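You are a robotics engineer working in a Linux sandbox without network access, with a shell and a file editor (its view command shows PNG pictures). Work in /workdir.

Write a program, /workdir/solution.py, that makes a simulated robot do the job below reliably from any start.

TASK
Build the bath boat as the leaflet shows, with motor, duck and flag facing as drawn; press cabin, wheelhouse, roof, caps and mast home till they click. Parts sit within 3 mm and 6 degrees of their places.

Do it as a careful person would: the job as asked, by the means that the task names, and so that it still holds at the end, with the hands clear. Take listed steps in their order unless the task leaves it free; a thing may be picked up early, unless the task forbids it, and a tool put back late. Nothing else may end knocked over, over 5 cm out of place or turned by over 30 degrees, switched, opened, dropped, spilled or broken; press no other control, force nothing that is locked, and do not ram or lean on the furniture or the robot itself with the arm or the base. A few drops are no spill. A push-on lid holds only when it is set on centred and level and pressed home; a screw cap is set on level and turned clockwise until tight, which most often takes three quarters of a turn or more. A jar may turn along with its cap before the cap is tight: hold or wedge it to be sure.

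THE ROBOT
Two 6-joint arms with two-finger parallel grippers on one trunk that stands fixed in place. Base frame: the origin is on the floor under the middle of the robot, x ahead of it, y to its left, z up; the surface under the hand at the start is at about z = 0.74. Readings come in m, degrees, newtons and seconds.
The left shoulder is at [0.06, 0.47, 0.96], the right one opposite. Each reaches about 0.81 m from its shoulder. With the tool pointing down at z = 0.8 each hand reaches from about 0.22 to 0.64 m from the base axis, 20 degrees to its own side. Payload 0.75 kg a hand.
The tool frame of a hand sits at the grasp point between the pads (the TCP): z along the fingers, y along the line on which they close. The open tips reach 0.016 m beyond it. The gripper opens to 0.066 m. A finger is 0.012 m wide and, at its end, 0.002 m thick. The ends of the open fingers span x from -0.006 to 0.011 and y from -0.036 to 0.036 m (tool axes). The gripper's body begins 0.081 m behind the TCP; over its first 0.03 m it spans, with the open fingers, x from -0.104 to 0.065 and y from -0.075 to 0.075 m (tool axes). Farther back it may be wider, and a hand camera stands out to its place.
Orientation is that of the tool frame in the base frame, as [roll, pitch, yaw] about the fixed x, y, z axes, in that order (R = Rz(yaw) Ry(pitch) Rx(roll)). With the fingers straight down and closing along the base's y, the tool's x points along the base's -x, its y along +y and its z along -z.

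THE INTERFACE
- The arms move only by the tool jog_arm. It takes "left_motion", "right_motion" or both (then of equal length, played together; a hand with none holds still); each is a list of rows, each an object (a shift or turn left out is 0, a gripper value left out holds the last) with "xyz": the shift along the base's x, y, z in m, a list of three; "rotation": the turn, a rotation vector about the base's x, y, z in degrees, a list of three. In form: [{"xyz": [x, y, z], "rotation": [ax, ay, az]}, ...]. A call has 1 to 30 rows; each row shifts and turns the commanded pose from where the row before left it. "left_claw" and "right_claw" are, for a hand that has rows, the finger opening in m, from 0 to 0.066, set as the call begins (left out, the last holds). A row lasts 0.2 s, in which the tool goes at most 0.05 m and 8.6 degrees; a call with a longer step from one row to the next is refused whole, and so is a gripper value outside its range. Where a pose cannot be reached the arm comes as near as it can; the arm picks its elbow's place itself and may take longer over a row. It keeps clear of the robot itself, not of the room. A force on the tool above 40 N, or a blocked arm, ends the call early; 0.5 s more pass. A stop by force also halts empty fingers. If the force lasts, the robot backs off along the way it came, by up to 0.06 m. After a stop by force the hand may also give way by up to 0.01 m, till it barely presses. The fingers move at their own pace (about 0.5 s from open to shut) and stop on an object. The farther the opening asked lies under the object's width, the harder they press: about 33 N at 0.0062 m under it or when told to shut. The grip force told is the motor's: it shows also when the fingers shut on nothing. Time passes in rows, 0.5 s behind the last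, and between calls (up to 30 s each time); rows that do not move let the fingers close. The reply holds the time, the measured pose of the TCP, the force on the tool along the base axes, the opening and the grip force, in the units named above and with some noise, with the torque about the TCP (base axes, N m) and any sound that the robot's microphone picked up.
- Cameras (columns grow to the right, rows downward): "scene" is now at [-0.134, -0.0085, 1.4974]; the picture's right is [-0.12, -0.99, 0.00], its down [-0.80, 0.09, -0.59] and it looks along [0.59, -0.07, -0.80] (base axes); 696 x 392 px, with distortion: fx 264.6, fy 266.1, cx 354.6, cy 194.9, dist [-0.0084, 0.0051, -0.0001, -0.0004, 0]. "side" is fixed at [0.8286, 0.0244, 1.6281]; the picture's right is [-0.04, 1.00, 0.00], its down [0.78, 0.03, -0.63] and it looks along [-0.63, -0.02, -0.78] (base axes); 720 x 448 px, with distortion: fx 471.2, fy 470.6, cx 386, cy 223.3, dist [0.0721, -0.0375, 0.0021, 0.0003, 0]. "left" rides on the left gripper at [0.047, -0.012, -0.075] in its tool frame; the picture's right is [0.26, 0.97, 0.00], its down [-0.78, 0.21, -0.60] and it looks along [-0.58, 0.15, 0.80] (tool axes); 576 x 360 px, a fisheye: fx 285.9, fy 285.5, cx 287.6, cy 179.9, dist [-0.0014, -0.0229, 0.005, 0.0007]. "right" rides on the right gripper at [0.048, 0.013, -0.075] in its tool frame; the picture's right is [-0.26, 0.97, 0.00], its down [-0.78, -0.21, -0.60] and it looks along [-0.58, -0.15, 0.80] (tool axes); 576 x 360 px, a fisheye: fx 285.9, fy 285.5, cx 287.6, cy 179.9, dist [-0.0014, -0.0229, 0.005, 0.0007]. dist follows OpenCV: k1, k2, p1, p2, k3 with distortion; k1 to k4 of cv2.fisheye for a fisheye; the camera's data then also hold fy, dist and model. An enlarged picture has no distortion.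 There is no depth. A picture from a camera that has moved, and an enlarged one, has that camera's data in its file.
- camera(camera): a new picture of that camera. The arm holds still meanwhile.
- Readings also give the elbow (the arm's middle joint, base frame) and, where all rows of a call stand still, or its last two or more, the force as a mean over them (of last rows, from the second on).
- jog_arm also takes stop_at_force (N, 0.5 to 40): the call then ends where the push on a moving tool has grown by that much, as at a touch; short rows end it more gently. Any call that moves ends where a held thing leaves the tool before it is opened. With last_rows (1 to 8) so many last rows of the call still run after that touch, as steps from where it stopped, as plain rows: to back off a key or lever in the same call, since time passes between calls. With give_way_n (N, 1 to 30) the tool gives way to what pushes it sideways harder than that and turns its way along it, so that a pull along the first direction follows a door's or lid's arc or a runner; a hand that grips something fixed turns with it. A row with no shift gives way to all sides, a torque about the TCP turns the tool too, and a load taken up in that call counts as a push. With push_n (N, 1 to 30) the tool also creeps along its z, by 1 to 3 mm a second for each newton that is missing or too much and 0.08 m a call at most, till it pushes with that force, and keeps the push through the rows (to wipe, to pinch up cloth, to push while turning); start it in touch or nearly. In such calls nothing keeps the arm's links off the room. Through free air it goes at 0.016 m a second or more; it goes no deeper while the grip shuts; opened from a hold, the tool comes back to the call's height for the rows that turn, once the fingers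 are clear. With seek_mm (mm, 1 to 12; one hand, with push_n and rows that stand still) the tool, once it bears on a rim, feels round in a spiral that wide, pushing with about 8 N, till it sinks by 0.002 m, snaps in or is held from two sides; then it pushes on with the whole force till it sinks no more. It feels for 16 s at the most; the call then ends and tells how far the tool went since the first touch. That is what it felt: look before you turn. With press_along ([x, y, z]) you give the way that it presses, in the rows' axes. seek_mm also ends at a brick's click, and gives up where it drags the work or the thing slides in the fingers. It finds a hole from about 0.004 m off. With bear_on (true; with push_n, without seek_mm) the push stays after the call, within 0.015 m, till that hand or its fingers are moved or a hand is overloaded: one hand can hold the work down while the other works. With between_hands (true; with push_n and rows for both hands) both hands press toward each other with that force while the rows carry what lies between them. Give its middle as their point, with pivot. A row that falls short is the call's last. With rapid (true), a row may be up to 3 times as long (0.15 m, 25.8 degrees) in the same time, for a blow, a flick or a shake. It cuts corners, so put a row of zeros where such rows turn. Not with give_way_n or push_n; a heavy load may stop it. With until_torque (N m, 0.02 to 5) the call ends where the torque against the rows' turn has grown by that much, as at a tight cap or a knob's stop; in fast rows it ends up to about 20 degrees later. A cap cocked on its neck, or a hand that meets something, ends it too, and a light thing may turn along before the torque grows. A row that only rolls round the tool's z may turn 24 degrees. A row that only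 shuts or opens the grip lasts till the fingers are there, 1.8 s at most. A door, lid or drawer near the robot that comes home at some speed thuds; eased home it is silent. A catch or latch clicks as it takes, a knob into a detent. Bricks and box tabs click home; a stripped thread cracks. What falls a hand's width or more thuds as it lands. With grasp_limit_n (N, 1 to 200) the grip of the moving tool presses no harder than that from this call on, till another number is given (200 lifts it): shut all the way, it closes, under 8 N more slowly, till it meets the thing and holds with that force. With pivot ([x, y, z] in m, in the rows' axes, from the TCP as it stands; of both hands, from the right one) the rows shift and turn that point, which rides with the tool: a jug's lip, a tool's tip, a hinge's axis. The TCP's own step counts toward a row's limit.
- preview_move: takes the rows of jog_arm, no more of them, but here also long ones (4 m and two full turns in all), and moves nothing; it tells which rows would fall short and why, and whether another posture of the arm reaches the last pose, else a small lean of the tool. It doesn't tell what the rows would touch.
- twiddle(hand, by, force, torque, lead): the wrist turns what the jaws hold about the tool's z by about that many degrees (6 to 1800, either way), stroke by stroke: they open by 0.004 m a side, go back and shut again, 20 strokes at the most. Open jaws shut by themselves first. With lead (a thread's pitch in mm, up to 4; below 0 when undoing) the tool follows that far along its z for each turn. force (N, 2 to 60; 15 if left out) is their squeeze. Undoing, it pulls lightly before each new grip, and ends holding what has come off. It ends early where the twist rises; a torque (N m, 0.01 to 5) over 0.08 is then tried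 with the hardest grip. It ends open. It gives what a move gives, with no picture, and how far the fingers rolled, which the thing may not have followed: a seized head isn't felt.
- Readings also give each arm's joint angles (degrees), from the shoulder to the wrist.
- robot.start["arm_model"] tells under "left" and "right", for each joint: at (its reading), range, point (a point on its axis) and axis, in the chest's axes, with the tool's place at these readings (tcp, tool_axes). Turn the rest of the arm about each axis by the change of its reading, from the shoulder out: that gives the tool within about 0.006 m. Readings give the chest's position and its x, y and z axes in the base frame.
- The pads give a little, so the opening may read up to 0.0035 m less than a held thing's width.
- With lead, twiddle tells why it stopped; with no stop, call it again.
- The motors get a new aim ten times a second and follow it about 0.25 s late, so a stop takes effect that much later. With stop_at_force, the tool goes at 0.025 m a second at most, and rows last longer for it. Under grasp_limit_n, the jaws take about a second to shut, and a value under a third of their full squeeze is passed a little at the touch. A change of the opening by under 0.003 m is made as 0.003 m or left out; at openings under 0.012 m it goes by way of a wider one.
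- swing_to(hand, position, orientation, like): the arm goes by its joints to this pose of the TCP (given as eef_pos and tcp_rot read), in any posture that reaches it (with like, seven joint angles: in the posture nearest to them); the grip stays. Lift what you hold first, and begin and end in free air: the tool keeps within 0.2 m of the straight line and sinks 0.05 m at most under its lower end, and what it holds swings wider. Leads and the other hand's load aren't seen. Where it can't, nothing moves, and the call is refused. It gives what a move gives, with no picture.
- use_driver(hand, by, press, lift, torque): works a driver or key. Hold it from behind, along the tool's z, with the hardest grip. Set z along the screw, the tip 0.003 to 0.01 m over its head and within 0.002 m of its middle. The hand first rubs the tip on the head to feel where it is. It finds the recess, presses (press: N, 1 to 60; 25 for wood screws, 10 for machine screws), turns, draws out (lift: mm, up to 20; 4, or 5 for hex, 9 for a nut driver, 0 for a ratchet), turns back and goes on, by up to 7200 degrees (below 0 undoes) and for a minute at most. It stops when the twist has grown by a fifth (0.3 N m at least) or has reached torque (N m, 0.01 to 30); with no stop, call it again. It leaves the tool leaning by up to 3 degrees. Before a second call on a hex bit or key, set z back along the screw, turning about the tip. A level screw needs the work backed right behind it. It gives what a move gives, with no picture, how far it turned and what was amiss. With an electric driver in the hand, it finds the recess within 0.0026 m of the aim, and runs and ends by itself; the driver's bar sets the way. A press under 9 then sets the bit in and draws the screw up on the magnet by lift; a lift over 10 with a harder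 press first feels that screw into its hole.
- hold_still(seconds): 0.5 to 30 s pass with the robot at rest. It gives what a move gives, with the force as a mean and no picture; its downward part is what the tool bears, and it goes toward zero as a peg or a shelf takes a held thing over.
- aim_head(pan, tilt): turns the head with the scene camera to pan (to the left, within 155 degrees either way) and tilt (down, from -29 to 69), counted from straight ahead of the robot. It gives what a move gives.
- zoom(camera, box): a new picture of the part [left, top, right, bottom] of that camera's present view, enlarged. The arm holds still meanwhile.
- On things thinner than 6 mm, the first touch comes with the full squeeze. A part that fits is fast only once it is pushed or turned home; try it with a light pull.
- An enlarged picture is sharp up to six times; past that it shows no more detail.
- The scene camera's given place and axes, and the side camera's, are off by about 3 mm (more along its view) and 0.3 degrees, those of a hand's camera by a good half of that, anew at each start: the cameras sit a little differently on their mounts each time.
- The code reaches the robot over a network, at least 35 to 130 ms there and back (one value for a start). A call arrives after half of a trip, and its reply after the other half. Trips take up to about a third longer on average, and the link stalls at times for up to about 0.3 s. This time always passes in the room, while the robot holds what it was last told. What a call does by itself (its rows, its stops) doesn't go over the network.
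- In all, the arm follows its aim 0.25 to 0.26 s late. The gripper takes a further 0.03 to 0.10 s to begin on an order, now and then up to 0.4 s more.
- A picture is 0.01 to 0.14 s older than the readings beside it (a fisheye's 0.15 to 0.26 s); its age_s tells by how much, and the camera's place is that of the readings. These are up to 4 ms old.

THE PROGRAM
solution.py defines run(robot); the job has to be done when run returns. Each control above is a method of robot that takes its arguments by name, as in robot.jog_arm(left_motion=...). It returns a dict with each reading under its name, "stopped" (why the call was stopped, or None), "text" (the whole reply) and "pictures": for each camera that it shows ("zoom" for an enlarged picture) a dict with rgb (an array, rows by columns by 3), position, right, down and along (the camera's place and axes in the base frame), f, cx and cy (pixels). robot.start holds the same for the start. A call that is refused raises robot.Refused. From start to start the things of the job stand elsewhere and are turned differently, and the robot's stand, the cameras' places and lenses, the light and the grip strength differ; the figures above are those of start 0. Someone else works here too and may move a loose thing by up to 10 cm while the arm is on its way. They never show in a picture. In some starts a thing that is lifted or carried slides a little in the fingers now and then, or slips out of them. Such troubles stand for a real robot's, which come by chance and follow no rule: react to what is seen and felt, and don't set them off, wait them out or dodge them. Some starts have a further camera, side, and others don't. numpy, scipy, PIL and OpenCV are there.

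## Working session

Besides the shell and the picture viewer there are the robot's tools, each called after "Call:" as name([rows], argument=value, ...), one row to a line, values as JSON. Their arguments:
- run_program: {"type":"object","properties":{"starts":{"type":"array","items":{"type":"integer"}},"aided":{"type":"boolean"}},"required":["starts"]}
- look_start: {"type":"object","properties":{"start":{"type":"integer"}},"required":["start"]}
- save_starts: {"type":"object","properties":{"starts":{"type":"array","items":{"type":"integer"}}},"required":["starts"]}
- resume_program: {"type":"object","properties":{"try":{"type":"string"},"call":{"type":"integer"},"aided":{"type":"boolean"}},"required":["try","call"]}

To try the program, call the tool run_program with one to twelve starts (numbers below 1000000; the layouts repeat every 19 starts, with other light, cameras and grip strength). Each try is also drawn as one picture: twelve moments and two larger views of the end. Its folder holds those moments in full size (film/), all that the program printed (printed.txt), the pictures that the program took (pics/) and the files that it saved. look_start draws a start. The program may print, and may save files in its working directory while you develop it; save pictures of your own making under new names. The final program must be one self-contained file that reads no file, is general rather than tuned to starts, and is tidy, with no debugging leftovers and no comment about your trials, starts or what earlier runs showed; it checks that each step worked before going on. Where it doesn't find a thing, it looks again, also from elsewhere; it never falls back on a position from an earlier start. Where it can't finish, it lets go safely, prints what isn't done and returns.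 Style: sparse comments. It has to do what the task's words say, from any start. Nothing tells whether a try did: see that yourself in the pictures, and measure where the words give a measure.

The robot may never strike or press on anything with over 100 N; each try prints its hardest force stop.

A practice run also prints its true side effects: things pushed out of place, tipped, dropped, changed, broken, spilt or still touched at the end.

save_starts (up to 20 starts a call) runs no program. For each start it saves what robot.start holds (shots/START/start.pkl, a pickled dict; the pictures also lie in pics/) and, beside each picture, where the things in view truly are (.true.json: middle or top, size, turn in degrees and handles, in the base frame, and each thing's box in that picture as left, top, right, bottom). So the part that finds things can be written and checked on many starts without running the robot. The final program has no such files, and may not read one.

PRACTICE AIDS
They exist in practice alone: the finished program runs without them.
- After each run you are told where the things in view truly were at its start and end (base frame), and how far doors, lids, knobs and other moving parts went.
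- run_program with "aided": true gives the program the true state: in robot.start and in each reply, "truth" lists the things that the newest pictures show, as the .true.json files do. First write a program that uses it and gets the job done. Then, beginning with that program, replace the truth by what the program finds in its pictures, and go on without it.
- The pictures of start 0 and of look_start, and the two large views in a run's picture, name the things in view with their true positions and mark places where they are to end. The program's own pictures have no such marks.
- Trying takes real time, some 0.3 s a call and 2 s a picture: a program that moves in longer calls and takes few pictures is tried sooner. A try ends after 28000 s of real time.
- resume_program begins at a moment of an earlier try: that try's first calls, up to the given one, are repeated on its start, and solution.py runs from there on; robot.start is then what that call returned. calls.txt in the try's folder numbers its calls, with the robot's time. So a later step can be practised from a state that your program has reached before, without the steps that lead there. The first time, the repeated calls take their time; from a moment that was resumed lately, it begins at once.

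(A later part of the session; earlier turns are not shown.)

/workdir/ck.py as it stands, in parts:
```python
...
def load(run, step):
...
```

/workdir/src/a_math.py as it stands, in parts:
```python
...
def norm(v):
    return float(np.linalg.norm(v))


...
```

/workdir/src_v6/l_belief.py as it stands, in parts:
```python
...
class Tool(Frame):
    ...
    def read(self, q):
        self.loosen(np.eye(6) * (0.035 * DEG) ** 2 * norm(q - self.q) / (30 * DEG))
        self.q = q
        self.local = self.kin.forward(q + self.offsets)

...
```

Call:
run_program(starts=[55,56,57,58,59,60,61,62,63,64,65,66])

```text
start 55: the program ran to its end; ended at 1736 s after 883 calls; force stops 0; side effects: none; picture: runs/032_start55/film.png
truly, at the start (base frame, m): toy boat hull middle [0.457, 0.022, 0.763], turned 1.0 degrees; ballast weight middle [0.586, 0.272, 0.751], turned 90.0 degrees; clockwork motor middle [0.444, 0.256, 0.764], turned 144.0 degrees; paddle wheel middle [0.505, 0.396, 0.775], turned -90.0 degrees; upper deck middle [0.335, 0.37, 0.759], turned -90.0 degrees; duck captain middle [0.488, 0.444, 0.761], turned 163.0 degrees; boat funnel middle [0.54, -0.128, 0.751], turned -2.0 degrees; boat funnel middle [0.516, -0.448, 0.751], turned 174.0 degrees; toy life ring middle [0.392, -0.401, 0.753], turned 47.0 degrees; boat cabin middle [0.425, 0.37, 0.787], turned -90.0 degrees; wheelhouse middle [0.372, 0.251, 0.765], turned 65.0 degrees; wheelhouse roof middle [0.376, -0.182, 0.755], turned 58.0 degrees; funnel cap middle [0.375, -0.337, 0.754], turned -164.0 degrees; funnel cap middle [0.525, -0.209, 0.754], turned 128.0 degrees; flag mast middle [0.356, -0.276, 0.754], turned 27.0 degrees; boat parts board middle [0.43, 0.325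, 0.747], turned -90.0 degrees
truly, at the end (base frame, m): toy boat hull middle [0.338, -0.012, 0.763], turned -89.0 degrees; ballast weight middle [0.338, -0.03, 0.769], turned -139.0 degrees; clockwork motor middle [0.337, 0.017, 0.77], turned -89.0 degrees; paddle wheel middle [0.334, 0.1, 0.774], turned -88.0 degrees; upper deck middle [0.337, -0.005, 0.807], turned -89.0 degrees; duck captain middle [0.338, -0.04, 0.823], turned -89.0 degrees; boat funnel middle [0.337, 0.036, 0.822], turned -88.0 degrees; boat funnel middle [0.338, 0.006, 0.822], turned -113.0 degrees; toy life ring middle [0.34, -0.102, 0.775], turned 107.0 degrees; boat cabin middle [0.338, -0.004, 0.809], turned -89.0 degrees; wheelhouse middle [0.337, -0.039, 0.825], turned 1.0 degrees; wheelhouse roof middle [0.337, -0.039, 0.848], turned 1.0 degrees; funnel cap middle [0.337, 0.006, 0.847], turned -122.0 degrees; funnel cap middle [0.337, 0.036, 0.847], turned 23.0 degrees; flag mast middle [0.34, -0.092, 0.816], turned -88.0 degrees; boat parts board middle [0.43, 0.325, 0.747], turned -90.0 degrees

start 56: the program ran to its end; ended at 1593 s after 828 calls; force stops 0; side effects: none; picture: runs/032_start56/film.png
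truly, at the start (base frame, m): toy boat hull middle [0.426, -0.05, 0.763], turned -124.0 degrees; ballast weight middle [0.37, 0.183, 0.763], turned 87.0 degrees; clockwork motor middle [0.424, 0.293, 0.764], turned 22.0 degrees; paddle wheel middle [0.367, 0.39, 0.775], turned 13.0 degrees; upper deck middle [0.228, 0.367, 0.759], turned -97.0 degrees; duck captain middle [0.474, 0.336, 0.75], turned -85.0 degrees; boat funnel middle [0.316, -0.248, 0.766], turned -91.0 degrees; boat funnel middle [0.421, -0.45, 0.766], turned 8.0 degrees; toy life ring middle [0.269, -0.373, 0.753], turned 100.0 degrees; boat cabin middle [0.292, 0.227, 0.776], turned 21.0 degrees; wheelhouse middle [0.467, 0.138, 0.757], turned 122.0 degrees; wheelhouse roof middle [0.312, -0.464, 0.753], turned -168.0 degrees; funnel cap middle [0.351, -0.29, 0.754], turned 51.0 degrees; funnel cap middle [0.351, -0.36, 0.754], turned -56.0 degrees; flag mast middle [0.239, -0.224, 0.754], turned 25.0 degrees; boat trim board middle [0.319, -0.331, 0.752], turned -90.0 degrees
truly, at the end (base frame, m): toy boat hull middle [0.277, -0.03, 0.763], turned -90.0 degrees; ballast weight middle [0.277, -0.048, 0.769], turned -157.0 degrees; clockwork motor middle [0.277, 0.0, 0.77], turned -90.0 degrees; paddle wheel middle [0.278, 0.082, 0.774], turned -90.0 degrees; upper deck middle [0.277, -0.022, 0.807], turned -91.0 degrees; duck captain middle [0.276, -0.057, 0.824], turned -90.0 degrees; boat funnel middle [0.277, 0.018, 0.822], turned -31.0 degrees; boat funnel middle [0.277, -0.013, 0.822], turned 49.0 degrees; toy life ring middle [0.276, -0.12, 0.775], turned -164.0 degrees; boat cabin middle [0.277, -0.022, 0.81], turned -90.0 degrees; wheelhouse middle [0.276, -0.056, 0.825], turned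 89.0 degrees; wheelhouse roof middle [0.276, -0.056, 0.848], turned -1.0 degrees; funnel cap middle [0.277, 0.018, 0.847], turned -177.0 degrees; funnel cap middle [0.277, -0.012, 0.847], turned 39.0 degrees; flag mast middle [0.276, -0.111, 0.816], turned -89.0 degrees; boat trim board middle [0.319, -0.331, 0.752], turned -90.0 degrees

start 57: the program ran to its end; ended at 1719 s after 905 calls; force stops 0; side effects: none; picture: runs/032_start57/film.png
truly, at the start (base frame, m): toy boat hull middle [0.431, -0.016, 0.763], turned 97.0 degrees; ballast weight middle [0.375, 0.171, 0.763], turned -109.0 degrees; clockwork motor middle [0.302, 0.204, 0.764], turned -26.0 degrees; paddle wheel middle [0.444, 0.457, 0.772], turned 146.0 degrees; upper deck middle [0.228, 0.321, 0.759], turned -91.0 degrees; duck captain middle [0.43, 0.297, 0.761], turned 144.0 degrees; boat funnel middle [0.369, -0.294, 0.766], turned -28.0 degrees; boat funnel middle [0.406, -0.494, 0.751], turned 168.0 degrees; toy life ring middle [0.248, -0.459, 0.753], turned 162.0 degrees; boat cabin middle [0.311, 0.308, 0.776], turned -81.0 degrees; wheelhouse middle [0.428, 0.199, 0.765], turned -44.0 degrees; wheelhouse roof middle [0.273, -0.228, 0.755], turned 167.0 degrees; funnel cap middle [0.417, -0.201, 0.751], turned -83.0 degrees; funnel cap middle [0.464, -0.303, 0.754], turned 78.0 degrees; flag mast middle [0.361, -0.385, 0.754], turned 106.0 degrees; boat parts board middle [0.322, 0.274, 0.747], turned -91.0 degrees
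truly, at the end (base frame, m): toy boat hull middle [0.279, -0.017, 0.763], turned -89.0 degrees; ballast weight middle [0.279, -0.037, 0.769], turned 127.0 degrees; clockwork motor middle [0.278, 0.012, 0.77], turned -88.0 degrees; paddle wheel middle [0.276, 0.094, 0.774], turned 91.0 degrees; upper deck middle [0.279, -0.01, 0.807], turned -86.0 degrees; duck captain middle [0.282, -0.045, 0.824], turned -87.0 degrees; boat funnel middle [0.277, 0.03, 0.822], turned -33.0 degrees; boat funnel middle [0.278, 0.0, 0.822], turned 8.0 degrees; toy life ring middle [0.281, -0.107, 0.775], turned -87.0 degrees; boat cabin middle [0.279, -0.01, 0.81], turned -89.0 degrees; wheelhouse middle [0.281, -0.044, 0.825], turned 93.0 degrees; wheelhouse roof middle [0.281, -0.044, 0.848], turned -177.0 degrees; funnel cap middle [0.277, 0.03, 0.847], turned -46.0 degrees; funnel cap middle [0.278, 0.0, 0.847], turned -130.0 degrees; flag mast middle [0.281, -0.098, 0.816], turned -88.0 degrees; boat trim board middle [0.33, -0.335, 0.752], turned -90.0 degrees

start 58: the simulator could not run this start; take another

start 59: the program ran to its end; ended at 1646 s after 869 calls; force stops 0; side effects: none; picture: runs/032_start59/film.png
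truly, at the start (base frame, m): toy boat hull middle [0.435, -0.126, 0.763], turned 162.0 degrees; ballast weight middle [0.464, 0.109, 0.763], turned -50.0 degrees; clockwork motor middle [0.5, 0.354, 0.761], turned 138.0 degrees; paddle wheel middle [0.362, 0.223, 0.775], turned -175.0 degrees; upper deck middle [0.265, 0.265, 0.759], turned -87.0 degrees; duck captain middle [0.414, 0.236, 0.761], turned 103.0 degrees; boat funnel middle [0.469, -0.484, 0.766], turned 63.0 degrees; boat funnel middle [0.441, -0.347, 0.766], turned 78.0 degrees; toy life ring middle [0.313, -0.368, 0.753], turned -164.0 degrees; boat cabin middle [0.341, 0.354, 0.776], turned -93.0 degrees; wheelhouse middle [0.343, 0.134, 0.765], turned 25.0 degrees; wheelhouse roof middle [0.321, -0.305, 0.755], turned -72.0 degrees; funnel cap middle [0.341, -0.451, 0.754], turned -139.0 degrees; funnel cap middle [0.406, -0.401, 0.754], turned 112.0 degrees; flag mast middle [0.413, -0.484, 0.751], turned -24.0 degrees; boat parts board middle [0.363, 0.226, 0.747], turned -87.0 degrees
truly, at the end (base frame, m): toy boat hull middle [0.307, -0.042, 0.763], turned -133.0 degrees; ballast weight middle [0.295, -0.056, 0.769], turned -145.0 degrees; clockwork motor middle [0.328, -0.021, 0.77], turned -133.0 degrees; paddle wheel middle [0.383, 0.039, 0.774], turned 47.0 degrees; upper deck middle [0.312, -0.036, 0.807], turned -135.0 degrees; duck captain middle [0.287, -0.061, 0.823], turned -134.0 degrees; boat funnel middle [0.319, -0.03, 0.822], turned 141.0 degrees; boat funnel middle [0.339, -0.007, 0.822], turned 9.0 degrees; toy life ring middle [0.245, -0.108, 0.775], turned -117.0 degrees; boat cabin middle [0.312, -0.037, 0.809], turned -133.0 degrees; wheelhouse middle [0.288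, -0.06, 0.825], turned 45.0 degrees; wheelhouse roof middle [0.288, -0.06, 0.848], turned 45.0 degrees; funnel cap middle [0.319, -0.03, 0.847], turned -134.0 degrees; funnel cap middle [0.34, -0.008, 0.847], turned 127.0 degrees; flag mast middle [0.252, -0.102, 0.816], turned -134.0 degrees; boat trim board middle [0.363, -0.381, 0.752], turned -93.0 degrees

start 60: the simulator could not run this start; take another

start 61: the simulator could not run this start; take another

start 62: the program ran to its end; ended at 1802 s after 928 calls; force stops 0; side effects: none; picture: runs/032_start62/film.png
truly, at the start (base frame, m): toy boat hull middle [0.452, 0.014, 0.763], turned -126.0 degrees; ballast weight middle [0.55, 0.243, 0.763], turned 125.0 degrees; clockwork motor middle [0.515, 0.162, 0.752], turned 169.0 degrees; paddle wheel middle [0.498, 0.391, 0.775], turned -87.0 degrees; upper deck middle [0.329, 0.358, 0.759], turned -87.0 degrees; duck captain middle [0.607, 0.184, 0.749], turned -69.0 degrees; boat funnel middle [0.407, -0.23, 0.766], turned -81.0 degrees; boat funnel middle [0.339, -0.392, 0.766], turned 166.0 degrees; toy life ring middle [0.405, -0.397, 0.753], turned -124.0 degrees; boat cabin middle [0.419, 0.362, 0.787], turned -87.0 degrees; wheelhouse middle [0.352, 0.259, 0.765], turned -21.0 degrees; wheelhouse roof middle [0.347, -0.332, 0.755], turned 116.0 degrees; funnel cap middle [0.524, -0.303, 0.754], turned -164.0 degrees; funnel cap middle [0.466, -0.397, 0.754], turned 42.0 degrees; flag mast middle [0.556, -0.426, 0.748], turned -67.0 degrees; boat parts board middle [0.426, 0.317, 0.747], turned -87.0 degrees
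truly, at the end (base frame, m): toy boat hull middle [0.322, -0.009, 0.763], turned -90.0 degrees; ballast weight middle [0.322, -0.027, 0.769], turned 170.0 degrees; clockwork motor middle [0.322, 0.021, 0.77], turned -90.0 degrees; paddle wheel middle [0.323, 0.103, 0.774], turned -90.0 degrees; upper deck middle [0.322, -0.001, 0.807], turned -90.0 degrees; duck captain middle [0.321, -0.036, 0.824], turned -88.0 degrees; boat funnel middle [0.322, 0.039, 0.822], turned -87.0 degrees; boat funnel middle [0.322, 0.008, 0.822], turned -119.0 degrees; toy life ring middle [0.322, -0.099, 0.775], turned -59.0 degrees; boat cabin middle [0.322, -0.002, 0.81], turned -90.0 degrees; wheelhouse middle [0.321, -0.035, 0.825], turned 90.0 degrees; wheelhouse roof middle [0.321, -0.035, 0.848], turned -91.0 degrees; funnel cap middle [0.322, 0.038, 0.847], turned 92.0 degrees; funnel cap middle [0.322, 0.008, 0.847], turned -177.0 degrees; flag mast middle [0.322, -0.09, 0.816], turned -89.0 degrees; boat parts board middle [0.426, 0.317, 0.747], turned -87.0 degrees

start 63: the program ran to its end; ended at 1456 s after 784 calls; force stops 0; side effects: none; picture: runs/032_start63/film.png
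truly, at the start (base frame, m): toy boat hull middle [0.406, 0.029, 0.763], turned 105.0 degrees; ballast weight middle [0.462, 0.299, 0.763], turned -173.0 degrees; clockwork motor middle [0.525, 0.245, 0.756], turned 2.0 degrees; paddle wheel middle [0.452, 0.406, 0.775], turned -97.0 degrees; upper deck middle [0.281, 0.4, 0.759], turned -97.0 degrees; duck captain middle [0.354, 0.299, 0.761], turned -156.0 degrees; boat funnel middle [0.377, -0.35, 0.766], turned 126.0 degrees; boat funnel middle [0.296, -0.181, 0.766], turned -175.0 degrees; toy life ring middle [0.432, -0.355, 0.753], turned 101.0 degrees; boat cabin middle [0.37, 0.389, 0.787], turned -97.0 degrees; wheelhouse middle [0.296, 0.277, 0.765], turned -138.0 degrees; wheelhouse roof middle [0.388, -0.179, 0.755], turned 154.0 degrees; funnel cap middle [0.362, -0.408, 0.754], turned -63.0 degrees; funnel cap middle [0.292, -0.374, 0.754], turned -90.0 degrees; flag mast middle [0.49, -0.399, 0.754], turned -100.0 degrees; boat parts board middle [0.37, 0.344, 0.747], turned -97.0 degrees
truly, at the end (base frame, m): toy boat hull middle [0.289, -0.015, 0.763], turned -89.0 degrees; ballast weight middle [0.29, -0.034, 0.769], turned -4.0 degrees; clockwork motor middle [0.289, 0.015, 0.77], turned -89.0 degrees; paddle wheel middle [0.289, 0.096, 0.774], turned 91.0 degrees; upper deck middle [0.289, -0.007, 0.807], turned -90.0 degrees; duck captain middle [0.289, -0.042, 0.824], turned -89.0 degrees; boat funnel middle [0.29, 0.002, 0.822], turned 137.0 degrees; boat funnel middle [0.289, 0.032, 0.822], turned -14.0 degrees; toy life ring middle [0.291, -0.106, 0.775], turned -133.0 degrees; boat cabin middle [0.289, -0.008, 0.81], turned -89.0 degrees; wheelhouse middle [0.289, -0.041, 0.825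], turned 91.0 degrees; wheelhouse roof middle [0.289, -0.041, 0.848], turned -89.0 degrees; funnel cap middle [0.289, 0.002, 0.847], turned -19.0 degrees; funnel cap middle [0.288, 0.032, 0.847], turned -162.0 degrees; flag mast middle [0.291, -0.096, 0.816], turned -89.0 degrees; boat parts board middle [0.37, 0.344, 0.747], turned -97.0 degrees

start 64: the program ran to its end; ended at 1821 s after 965 calls; force stops 0; side effects: none; picture: runs/032_start64/film.png
truly, at the start (base frame, m): toy boat hull middle [0.373, 0.024, 0.763], turned -85.0 degrees; ballast weight middle [0.413, 0.235, 0.763], turned 163.0 degrees; clockwork motor middle [0.259, 0.169, 0.752], turned 165.0 degrees; paddle wheel middle [0.417, 0.379, 0.775], turned 19.0 degrees; upper deck middle [0.217, 0.372, 0.759], turned -94.0 degrees; duck captain middle [0.27, 0.243, 0.761], turned -67.0 degrees; boat funnel middle [0.366, -0.202, 0.766], turned 39.0 degrees; boat funnel middle [0.432, -0.233, 0.766], turned -59.0 degrees; toy life ring middle [0.271, -0.18, 0.753], turned 178.0 degrees; boat cabin middle [0.307, 0.366, 0.787], turned -94.0 degrees; wheelhouse middle [0.321, 0.221, 0.765], turned -106.0 degrees; wheelhouse roof middle [0.335, -0.331, 0.755], turned -122.0 degrees; funnel cap middle [0.423, -0.358, 0.754], turned 18.0 degrees; funnel cap middle [0.411, -0.304, 0.754], turned 172.0 degrees; flag mast middle [0.29, -0.401, 0.746], turned -80.0 degrees; boat parts board middle [0.309, 0.321, 0.747], turned -94.0 degrees
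truly, at the end (base frame, m): toy boat hull middle [0.302, 0.0, 0.763], turned -59.0 degrees; ballast weight middle [0.312, -0.016, 0.769], turned -163.0 degrees; clockwork motor middle [0.288, 0.025, 0.77], turned -59.0 degrees; paddle wheel middle [0.247, 0.097, 0.774], turned -59.0 degrees; upper deck middle [0.299, 0.007, 0.807], turned -59.0 degrees; duck captain middle [0.316, -0.023, 0.824], turned -57.0 degrees; boat funnel middle [0.278, 0.041, 0.822], turned -93.0 degrees; boat funnel middle [0.294, 0.015, 0.822], turned -24.0 degrees; toy life ring middle [0.349, -0.077, 0.775], turned -164.0 degrees; boat cabin middle [0.299, 0.007, 0.81], turned -59.0 degrees; wheelhouse middle [0.316, -0.022, 0.825], turned 31.0 degrees; wheelhouse roof middle [0.316, -0.022, 0.848], turned -150.0 degrees; funnel cap middle [0.294, 0.015, 0.847], turned 117.0 degrees; funnel cap middle [0.278, 0.041, 0.847], turned 35.0 degrees; flag mast middle [0.344, -0.069, 0.816], turned -60.0 degrees; boat parts board middle [0.309, 0.321, 0.747], turned -94.0 degrees

start 65: the program ran to its end; ended at 1602 s after 855 calls; force stops 0; side effects: none; picture: runs/032_start65/film.png
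truly, at the start (base frame, m): toy boat hull middle [0.415, 0.067, 0.763], turned 110.0 degrees; ballast weight middle [0.408, 0.256, 0.763], turned 33.0 degrees; clockwork motor middle [0.36, 0.215, 0.752], turned 0.0 degrees; paddle wheel middle [0.441, 0.503, 0.771], turned 0.0 degrees; upper deck middle [0.277, 0.415, 0.759], turned -91.0 degrees; duck captain middle [0.495, 0.357, 0.761], turned -56.0 degrees; boat funnel middle [0.397, -0.138, 0.766], turned 114.0 degrees; boat funnel middle [0.443, -0.168, 0.766], turned 158.0 degrees; toy life ring middle [0.51, -0.297, 0.753], turned 71.0 degrees; boat cabin middle [0.408, 0.363, 0.776], turned 104.0 degrees; wheelhouse middle [0.316, 0.311, 0.765], turned -120.0 degrees; wheelhouse roof middle [0.336, -0.104, 0.752], turned -97.0 degrees; funnel cap middle [0.399, -0.369, 0.753], turned 141.0 degrees; funnel cap middle [0.297, -0.305, 0.754], turned -179.0 degrees; flag mast middle [0.322, -0.171, 0.754], turned -80.0 degrees; boat parts board middle [0.371, 0.369, 0.747], turned -91.0 degrees
truly, at the end (base frame, m): toy boat hull middle [0.345, 0.01, 0.763], turned -43.0 degrees; ballast weight middle [0.359, -0.002, 0.769], turned 21.0 degrees; clockwork motor middle [0.324, 0.031, 0.77], turned -43.0 degrees; paddle wheel middle [0.264, 0.088, 0.774], turned -43.0 degrees; upper deck middle [0.339, 0.015, 0.807], turned -45.0 degrees; duck captain middle [0.364, -0.01, 0.824], turned -46.0 degrees; boat funnel middle [0.31, 0.042, 0.822], turned 174.0 degrees; boat funnel middle [0.331, 0.022, 0.822], turned -158.0 degrees; toy life ring middle [0.411, -0.051, 0.775], turned 122.0 degrees; boat cabin middle [0.339, 0.015, 0.81], turned -43.0 degrees; wheelhouse middle [0.363, -0.009, 0.825],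 turned 136.0 degrees; wheelhouse roof middle [0.363, -0.009, 0.848], turned -134.0 degrees; funnel cap middle [0.332, 0.022, 0.847], turned -7.0 degrees; funnel cap middle [0.31, 0.043, 0.847], turned 79.0 degrees; flag mast middle [0.404, -0.045, 0.816], turned -44.0 degrees; boat parts board middle [0.371, 0.369, 0.747], turned -91.0 degrees

start 66: the program ran to its end; ended at 1813 s after 997 calls; force stops 0; side effects: none; picture: runs/032_start66/film.png
truly, at the start (base frame, m): toy boat hull middle [0.415, -0.034, 0.763], turned -9.0 degrees; ballast weight middle [0.37, 0.127, 0.763], turned 122.0 degrees; clockwork motor middle [0.524, 0.216, 0.752], turned 81.0 degrees; paddle wheel middle [0.465, 0.289, 0.775], turned -98.0 degrees; upper deck middle [0.266, 0.256, 0.759], turned -86.0 degrees; duck captain middle [0.255, 0.363, 0.749], turned 155.0 degrees; boat funnel middle [0.345, -0.166, 0.758], turned -5.0 degrees; boat funnel middle [0.457, -0.536, 0.751], turned 1.0 degrees; toy life ring middle [0.416, -0.306, 0.753], turned -171.0 degrees; boat cabin middle [0.356, 0.262, 0.787], turned -86.0 degrees; wheelhouse middle [0.319, 0.098, 0.765], turned -149.0 degrees; wheelhouse roof middle [0.386, -0.473, 0.755], turned -52.0 degrees; funnel cap middle [0.47, -0.262, 0.754], turned -40.0 degrees; funnel cap middle [0.334, -0.383, 0.754], turned -7.0 degrees; flag mast middle [0.462, -0.439, 0.754], turned 92.0 degrees; boat parts board middle [0.364, 0.217, 0.747], turned -86.0 degrees
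truly, at the end (base frame, m): toy boat hull middle [0.333, -0.024, 0.763], turned -148.0 degrees; ballast weight middle [0.317, -0.034, 0.769], turned 67.0 degrees; clockwork motor middle [0.358, -0.009, 0.77], turned -148.0 degrees; paddle wheel middle [0.429, 0.034, 0.774], turned 32.0 degrees; upper deck middle [0.339, -0.021, 0.807], turned -147.0 degrees; duck captain middle [0.31, -0.04, 0.824], turned -149.0 degrees; boat funnel middle [0.373, 0.001, 0.822], turned -71.0 degrees; boat funnel middle [0.347, -0.015, 0.822], turned -5.0 degrees; toy life ring middle [0.256, -0.072, 0.775], turned -102.0 degrees; boat cabin middle [0.339, -0.02, 0.81], turned -148.0 degrees; wheelhouse middle [0.311, -0.039, 0.825], turned 33.0 degrees; wheelhouse roof middle [0.311, -0.039, 0.848], turned 33.0 degrees; funnel cap middle [0.373, 0.001, 0.847], turned 144.0 degrees; funnel cap middle [0.348, -0.015, 0.847], turned -26.0 degrees; flag mast middle [0.264, -0.067, 0.816], turned -148.0 degrees; boat trim board middle [0.38, -0.385, 0.752], turned -90.0 degrees
```

```bash
cd /workdir; cat src/*.py | cmp - solution.py && echo "solution.py = clean build"; cp solution.py sol_032.py; for d in runs/032_*; do echo "== $d: $(ls $d | tr '\n' ' ')"; cat $d/printed.txt 2>/dev/null | head -5; done; ls runs/032_start55/film; tail -5 runs/032_start55/calls.txt
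```

```text
solution.py = clean build
== runs/032_start55: calls.txt film film.png pics printed.txt solution.py 
== runs/032_start56: calls.txt film film.png pics printed.txt solution.py 
== runs/032_start57: calls.txt film film.png pics printed.txt solution.py 
== runs/032_start58: pics printed.txt solution.py 
== runs/032_start59: calls.txt film film.png pics printed.txt solution.py 
== runs/032_start60: pics printed.txt solution.py 
== runs/032_start61: pics printed.txt solution.py 
== runs/032_start62: calls.txt film film.png pics printed.txt solution.py 
== runs/032_start63: calls.txt film film.png pics printed.txt solution.py 
== runs/032_start64: calls.txt film film.png pics printed.txt solution.py 
== runs/032_start65: calls.txt film film.png pics printed.txt solution.py 
== runs/032_start66: calls.txt film film.png pics printed.txt solution.py 
00_0s.png
01_38s.png
02_87s.png
03_157s.png
04_284s.png
05_398s.png
06_612s.png
07_837s.png
08_1032s.png
09_1211s.png
10_1491s.png
11_1736s.png
879 1726.6 s jog_arm
880 1728.2 s jog_arm
881 1728.5 s zoom
882 1731.1 s jog_arm
883 1735.5 s jog_arm
```

View /workdir/runs/032_start55/film.png

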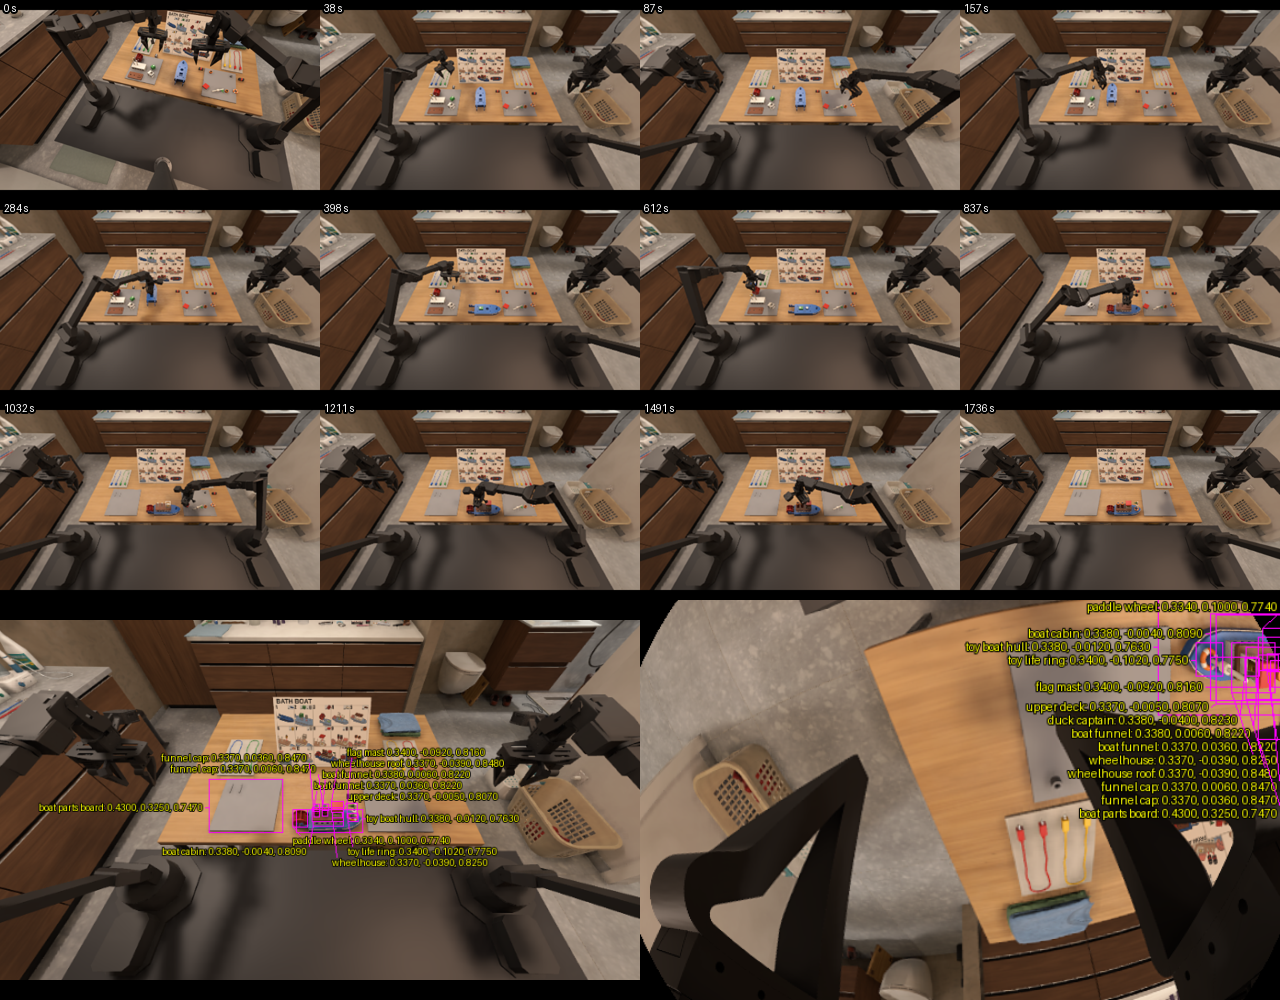

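```bash
cd /workdir; for s in 58 60 61 55; do d=runs/032_start$s; echo "== $s pics: $(ls $d/pics | wc -l) printed: $(wc -c < $d/printed.txt)"; ls -la --time-style=full-iso $d | tail -n +2; ls $d/pics | tail -3; done; df -h . | tail -1; free -m
cat > chk.py <<'E'
import numpy as np, sys
# name: (along, across, z) in the hull's frame, from the hull's middle; required heading fold
ORDER='hull ballast motor wheel deck duck funnel funnel ring cabin house roof cap cap mast'.split()
WANT=dict(ballast=([18.3],769,0),motor=([-30],770,360),wheel=([-112.4],774,180),deck=([-7.9],807,360),duck=([27.3],823.5,360),
 funnel=([-47.9,-17.9],822,0),ring=([90.5],775,0),cabin=([-7.9],809.6,360),house=([26.1],825,90),roof=([26.1],848,90),cap=([-47.9,-17.9],847,0),mast=([80.6],816,360))
for line in open(sys.argv[1]):
    s,*v=line.split(); v=np.array(v,float).reshape(15,4); h=v[0]; a=np.radians(h[3]); R=np.array([[np.cos(a),np.sin(a)],[-np.sin(a),np.cos(a)]])
    rows=[]
    for n,p in list(zip(ORDER,v))[1:]:
        xs,z,fold=WANT[n]; q=R@(p[:2]-h[:2]); d=min(np.linalg.norm([q[0]-x,q[1],p[2]-z]) for x in xs)
        t=abs((p[3]-h[3]+fold/2)%fold-fold/2) if fold else 0
        rows.append((n,d,t,abs(p[2]-z)))
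    w=max(rows,key=lambda r:r[1]); u=max(rows,key=lambda r:r[2])
    print(s,f'worst place {w[0]} {w[1]:.1f} mm | worst turn {u[0]} {u[2]:.0f} deg | worst height {max(r[3] for r in rows):.1f} mm')
E
cat > e032.txt <<'E'
55 338 -12 763 -89 338 -30 769 0 337 17 770 -89 334 100 774 -88 337 -5 807 -89 338 -40 823 -89 337 36 822 0 338 6 822 0 340 -102 775 0 338 -4 809 -89 337 -39 825 1 337 -39 848 1 337 6 847 0 337 36 847 0 340 -92 816 -88
56 277 -30 763 -90 277 -48 769 0 277 0 770 -90 278 82 774 -90 277 -22 807 -91 276 -57 824 -90 277 18 822 0 277 -13 822 0 276 -120 775 0 277 -22 810 -90 276 -56 825 89 276 -56 848 -1 277 18 847 0 277 -12 847 0 276 -111 816 -89
57 279 -17 763 -89 279 -37 769 0 278 12 770 -88 276 94 774 91 279 -10 807 -86 282 -45 824 -87 277 30 822 0 278 0 822 0 281 -107 775 0 279 -10 810 -89 281 -44 825 93 281 -44 848 -177 277 30 847 0 278 0 847 0 281 -98 816 -88
59 307 -42 763 -133 295 -56 769 0 328 -21 770 -133 383 39 774 47 312 -36 807 -135 287 -61 823 -134 319 -30 822 0 339 -7 822 0 245 -108 775 0 312 -37 809 -133 288 -60 825 45 288 -60 848 45 319 -30 847 0 340 -8 847 0 252 -102 816 -134
62 322 -9 763 -90 322 -27 769 0 322 21 770 -90 323 103 774 -90 322 -1 807 -90 321 -36 824 -88 322 39 822 0 322 8 822 0 322 -99 775 0 322 -2 810 -90 321 -35 825 90 321 -35 848 -91 322 38 847 0 322 8 847 0 322 -90 816 -89
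63 289 -15 763 -89 290 -34 769 0 289 15 770 -89 289 96 774 91 289 -7 807 -90 289 -42 824 -89 290 2 822 0 289 32 822 0 291 -106 775 0 289 -8 810 -89 289 -41 825 91 289 -41 848 -89 289 2 847 0 288 32 847 0 291 -96 816 -89
64 302 0 763 -59 312 -16 769 0 288 25 770 -59 247 97 774 -59 299 7 807 -59 316 -23 824 -57 278 41 822 0 294 15 822 0 349 -77 775 0 299 7 810 -59 316 -22 825 31 316 -22 848 -150 294 15 847 0 278 41 847 0 344 -69 816 -60
65 345 10 763 -43 359 -2 769 0 324 31 770 -43 264 88 774 -43 339 15 807 -45 364 -10 824 -46 310 42 822 0 331 22 822 0 411 -51 775 0 339 15 810 -43 363 -9 825 136 363 -9 848 -134 332 22 847 0 310 43 847 0 404 -45 816 -44
66 333 -24 763 -148 317 -34 769 0 358 -9 770 -148 429 34 774 32 339 -21 807 -147 310 -40 824 -149 373 1 822 0 347 -15 822 0 256 -72 775 0 339 -20 810 -148 311 -39 825 33 311 -39 848 33 373 1 847 0 348 -15 847 0 264 -67 816 -148
E
python3 chk.py e032.txt
```

```text
== 58 pics: 44 printed: 0
drwxr-xr-x   4 agent agent   4096 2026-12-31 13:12:36.948896950 +0000 .
drwxr-xr-x 118 agent agent   4096 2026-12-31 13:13:00.524897812 +0000 ..
drwxr-xr-x   2 agent agent   4096 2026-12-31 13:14:27.728900999 +0000 .link
drwxr-xr-x   2 agent agent   4096 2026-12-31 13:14:27.727491827 +0000 pics
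-rw-r--r--   1 agent agent      0 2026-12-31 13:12:36.912896949 +0000 printed.txt
-rw-r--r--   1 agent agent 125394 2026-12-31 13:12:36.544990894 +0000 solution.py
059_zoom.png
063_zoom.json
063_zoom.png
== 60 pics: 60 printed: 0
drwxr-xr-x   4 agent agent   4096 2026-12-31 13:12:37.436896968 +0000 .
drwxr-xr-x 118 agent agent   4096 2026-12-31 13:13:00.524897812 +0000 ..
drwxr-xr-x   2 agent agent   4096 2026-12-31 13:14:24.515932648 +0000 .link
drwxr-xr-x   2 agent agent   4096 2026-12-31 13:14:24.515500548 +0000 pics
-rw-r--r--   1 agent agent      0 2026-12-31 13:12:37.394721713 +0000 printed.txt
-rw-r--r--   1 agent agent 125394 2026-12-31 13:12:37.057565773 +0000 solution.py
067_zoom.png
071_zoom.json
071_zoom.png
== 61 pics: 58 printed: 0
drwxr-xr-x   4 agent agent   4096 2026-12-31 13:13:00.868897825 +0000 .
drwxr-xr-x 118 agent agent   4096 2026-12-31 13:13:00.524897812 +0000 ..
drwxr-xr-x   2 agent agent   4096 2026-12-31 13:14:36.795231436 +0000 .link
drwxr-xr-x   2 agent agent   4096 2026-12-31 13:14:36.794858906 +0000 pics
-rw-r--r--   1 agent agent      0 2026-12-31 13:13:00.704897819 +0000 printed.txt
-rw-r--r--   1 agent agent 125394 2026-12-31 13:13:00.364610304 +0000 solution.py
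063_zoom.png
067_zoom.json
067_zoom.png
== 55 pics: 336 printed: 0
drwxr-xr-x   4 agent agent    4096 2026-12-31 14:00:57.649002969 +0000 .
drwxr-xr-x 118 agent agent    4096 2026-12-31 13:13:00.524897812 +0000 ..
-rw-r--r--   1 agent agent   17397 1970-01-01 00:00:00.000000000 +0000 calls.txt
drwxr-xr-x   2 agent agent    4096 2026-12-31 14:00:57.585002966 +0000 film
-rw-r--r--   1 agent agent 1502626 1970-01-01 00:00:00.000000000 +0000 film.png
drwxr-xr-x   2 agent agent   12288 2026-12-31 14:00:10.517001246 +0000 pics
-rw-r--r--   1 agent agent       0 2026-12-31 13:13:00.110715579 +0000 printed.txt
-rw-r--r--   1 agent agent  125394 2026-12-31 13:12:59.789467018 +0000 solution.py
931_zoom.png
940_zoom.json
940_zoom.png
/dev/vda        252G   12G   70G  15% /
               total        used        free      shared  buff/cache   available
Mem:            3984         338        3697          13         146        3646
Swap:              0           0           0
55 worst place wheel 2.1 mm | worst turn wheel 1 deg | worst height 0.6 mm
56 worst place duck 1.2 mm | worst turn deck 1 deg | worst height 0.5 mm
57 worst place duck 2.7 mm | worst turn deck 3 deg | worst height 0.5 mm
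59 worst place duck 1.8 mm | worst turn deck 2 deg | worst height 0.6 mm
62 worst place duck 1.2 mm | worst turn duck 2 deg | worst height 0.5 mm
63 worst place wheel 2.4 mm | worst turn deck 1 deg | worst height 0.5 mm
64 worst place wheel 3.0 mm | worst turn duck 2 deg | worst height 0.5 mm
65 worst place wheel 1.8 mm | worst turn duck 3 deg | worst height 0.5 mm
66 worst place wheel 1.7 mm | worst turn deck 1 deg | worst height 0.5 mm
```

```bash
cd /workdir; export OMP_NUM_THREADS=1 OPENBLAS_NUM_THREADS=1; cat > wheelstat.py <<'E'
import pickle,glob,sys,re,numpy as np
np.set_printoptions(precision=1,suppress=True,linewidth=200)
for d in sorted(sum([glob.glob(f'runs/{r}_start*') for r in sys.argv[1:]],[])):
    steps=[(int(m[2]),m[1]) for m in re.finditer(r'STEP \d+ (.*) call (\d+)',open(d+'/log.txt').read())]
    out=[];last=None
    for f in sorted(glob.glob(d+'/look*.pkl')):
        p=pickle.load(open(f,'rb')); t={u['name']:u for u in p['truth'] or []}
        if 'paddle wheel' in t and 'toy boat hull' in t:
            h,w=t['toy boat hull'],t['paddle wheel']; a=np.radians(h['yaw']); q=(np.array(w['centre'])-h['centre'])[:2]*1000
            al,ac=q@[np.cos(a),np.sin(a)],q@[-np.sin(a),np.cos(a)]
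            if abs(al+112.4)<3 and abs(ac)<6 and w['centre'][2]<0.7755:
                st=[n for c,n in steps if c<=p['call']][-1]
                if last is None or abs(ac-last)>0.35: out.append(f"{st}@{p['call']}:{ac:+.1f}"); last=ac
                end=ac
    print(d[5:],' '.join(out),'| end %+.1f'%end if out else '')
E
python3 wheelstat.py 029 030 028 027 2>&1 | tail -50; python3 - <<'E'
import pickle
p=pickle.load(open('/workdir/runs/029_start43/look060.pkl','rb')); print(p['truth'][:2])
E
```

```text
027_start0  
027_start1  
027_start2  
028_start0  
028_start1  
028_start2  
029_start43 cabin@274:-1.0 duck@356:+0.9 cap@686:-0.0 cap@695:+1.9 life ring@745:-1.0 mast@846:+0.0 mast@869:-1.0 | end -1.0
029_start44 cabin@277:+0.9 deck@316:+0.0 duck@392:+1.9 funnel@595:+0.9 funnel@647:+2.0 funnel@655:+0.9 mast@837:+2.9 | end +2.9
029_start45 cabin@266:+0.7 cabin@296:+1.4 deck@305:+0.7 duck@375:+1.4 roof@468:+2.1 funnel@549:+0.9 cap@586:+2.8 cap@618:+0.9 cap@659:+1.6 life ring@669:+0.9 mast@707:+1.6 mast@778:+2.3 mast@799:+1.6 mast@812:+3.0 mast@822:+2.3 | end +2.3
029_start46 cabin@272:-2.3 cabin@339:-1.6 deck@350:-0.9 roof@533:-1.8 funnel@543:-0.3 funnel@582:-1.0 cap@621:-0.3 cap@700:+0.3 life ring@709:-0.3 mast@811:-2.7 mast@826:-0.7 | end -0.7
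029_start47 cabin@262:-0.9 cabin@296:-2.3 deck@344:-1.8 wheelhouse@450:-2.5 roof@522:-1.8 funnel@564:-1.1 funnel@600:-1.8 cap@701:-2.5 cap@742:-1.8 mast@782:-2.3 mast@817:-0.9 mast@838:-2.1 mast@850:-0.9 | end -0.9
029_start48  
029_start49 cabin@240:+0.8 cabin@276:+1.9 deck@287:+1.3 duck@328:+2.7 roof@412:+0.8 roof@445:+1.6 funnel@496:+2.2 cap@565:+3.0 cap@603:+2.2 cap@611:+1.6 cap@644:+3.0 life ring@652:+2.2 mast@686:+1.3 mast@757:+1.9 | end +1.9
029_start50 cabin@212:+2.1 duck@294:+0.9 funnel@485:+3.1 cap@525:+1.9 cap@586:+0.2 cap@619:+1.1 | end +1.1
029_start51 cabin@276:+1.0 duck@388:+0.0 cap@665:+1.9 mast@777:+0.9 mast@789:-0.0 | end -0.1
029_start52 cabin@255:+1.3 cabin@286:+0.1 wheelhouse@405:-0.9 wheelhouse@477:+0.1 roof@486:-0.9 funnel@564:+0.1 cap@606:-1.1 cap@636:-0.2 cap@644:-0.9 life ring@684:-0.2 mast@726:-0.9 mast@771:+1.0 mast@794:+0.1 mast@808:-0.9 | end -0.6
029_start53 cabin@294:+0.2 cabin@324:-0.3 wheelhouse@566:+1.1 roof@618:+0.2 funnel@634:+1.1 funnel@670:-0.0 cap@765:+0.5 cap@839:+1.1 life ring@850:+0.6 mast@992:-0.2 mast@1040:-0.9 | end -0.9
029_start54 cabin@197:-2.0 roof@590:-0.8 funnel@600:-1.8 funnel@637:-0.8 cap@710:+0.2 cap@751:-0.9 life ring@760:+0.1 mast@888:-0.9 mast@930:+0.1 | end +0.1
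030_start48 cabin@499:+1.1 wheelhouse@693:+2.1 funnel@849:+3.1 funnel@891:+2.1 cap@1006:+3.0 cap@1045:+2.0 mast@1092:+3.0 | end +3.1
030_start53 cabin@294:-0.1 cabin@329:-1.4 deck@338:-1.0 duck@411:-0.1 wheelhouse@513:-1.0 funnel@655:-0.1 funnel@663:-2.0 funnel@678:-0.1 funnel@743:-0.6 cap@793:-1.5 cap@801:-1.0 life ring@847:-1.9 mast@886:-0.1 mast@960:-1.0 mast@997:-2.0 | end -1.7
030_start54 cabin@211:-1.0 deck@282:-2.0 duck@323:-1.0 wheelhouse@428:-0.0 funnel@515:-1.1 cap@554:+0.9 cap@585:-0.1 cap@626:+0.9 life ring@634:-0.1 mast@777:+1.0 mast@786:+0.1 | end +0.1
[{'name': 'toy boat hull', 'centre': [0.323, -0.002, 0.763], 'size': [0.251, 0.084, 0.046], 'yaw': -89.0, 'tilt': 0, 'foot_top_z': [0.74, 0.786]}, {'name': 'ballast weight', 'centre': [0.323, -0.02, 0.769], 'size': [0.022, 0.022, 0.03], 'yaw': 135.0, 'tilt': 0, 'foot_top_z': [0.754, 0.784]}]
```

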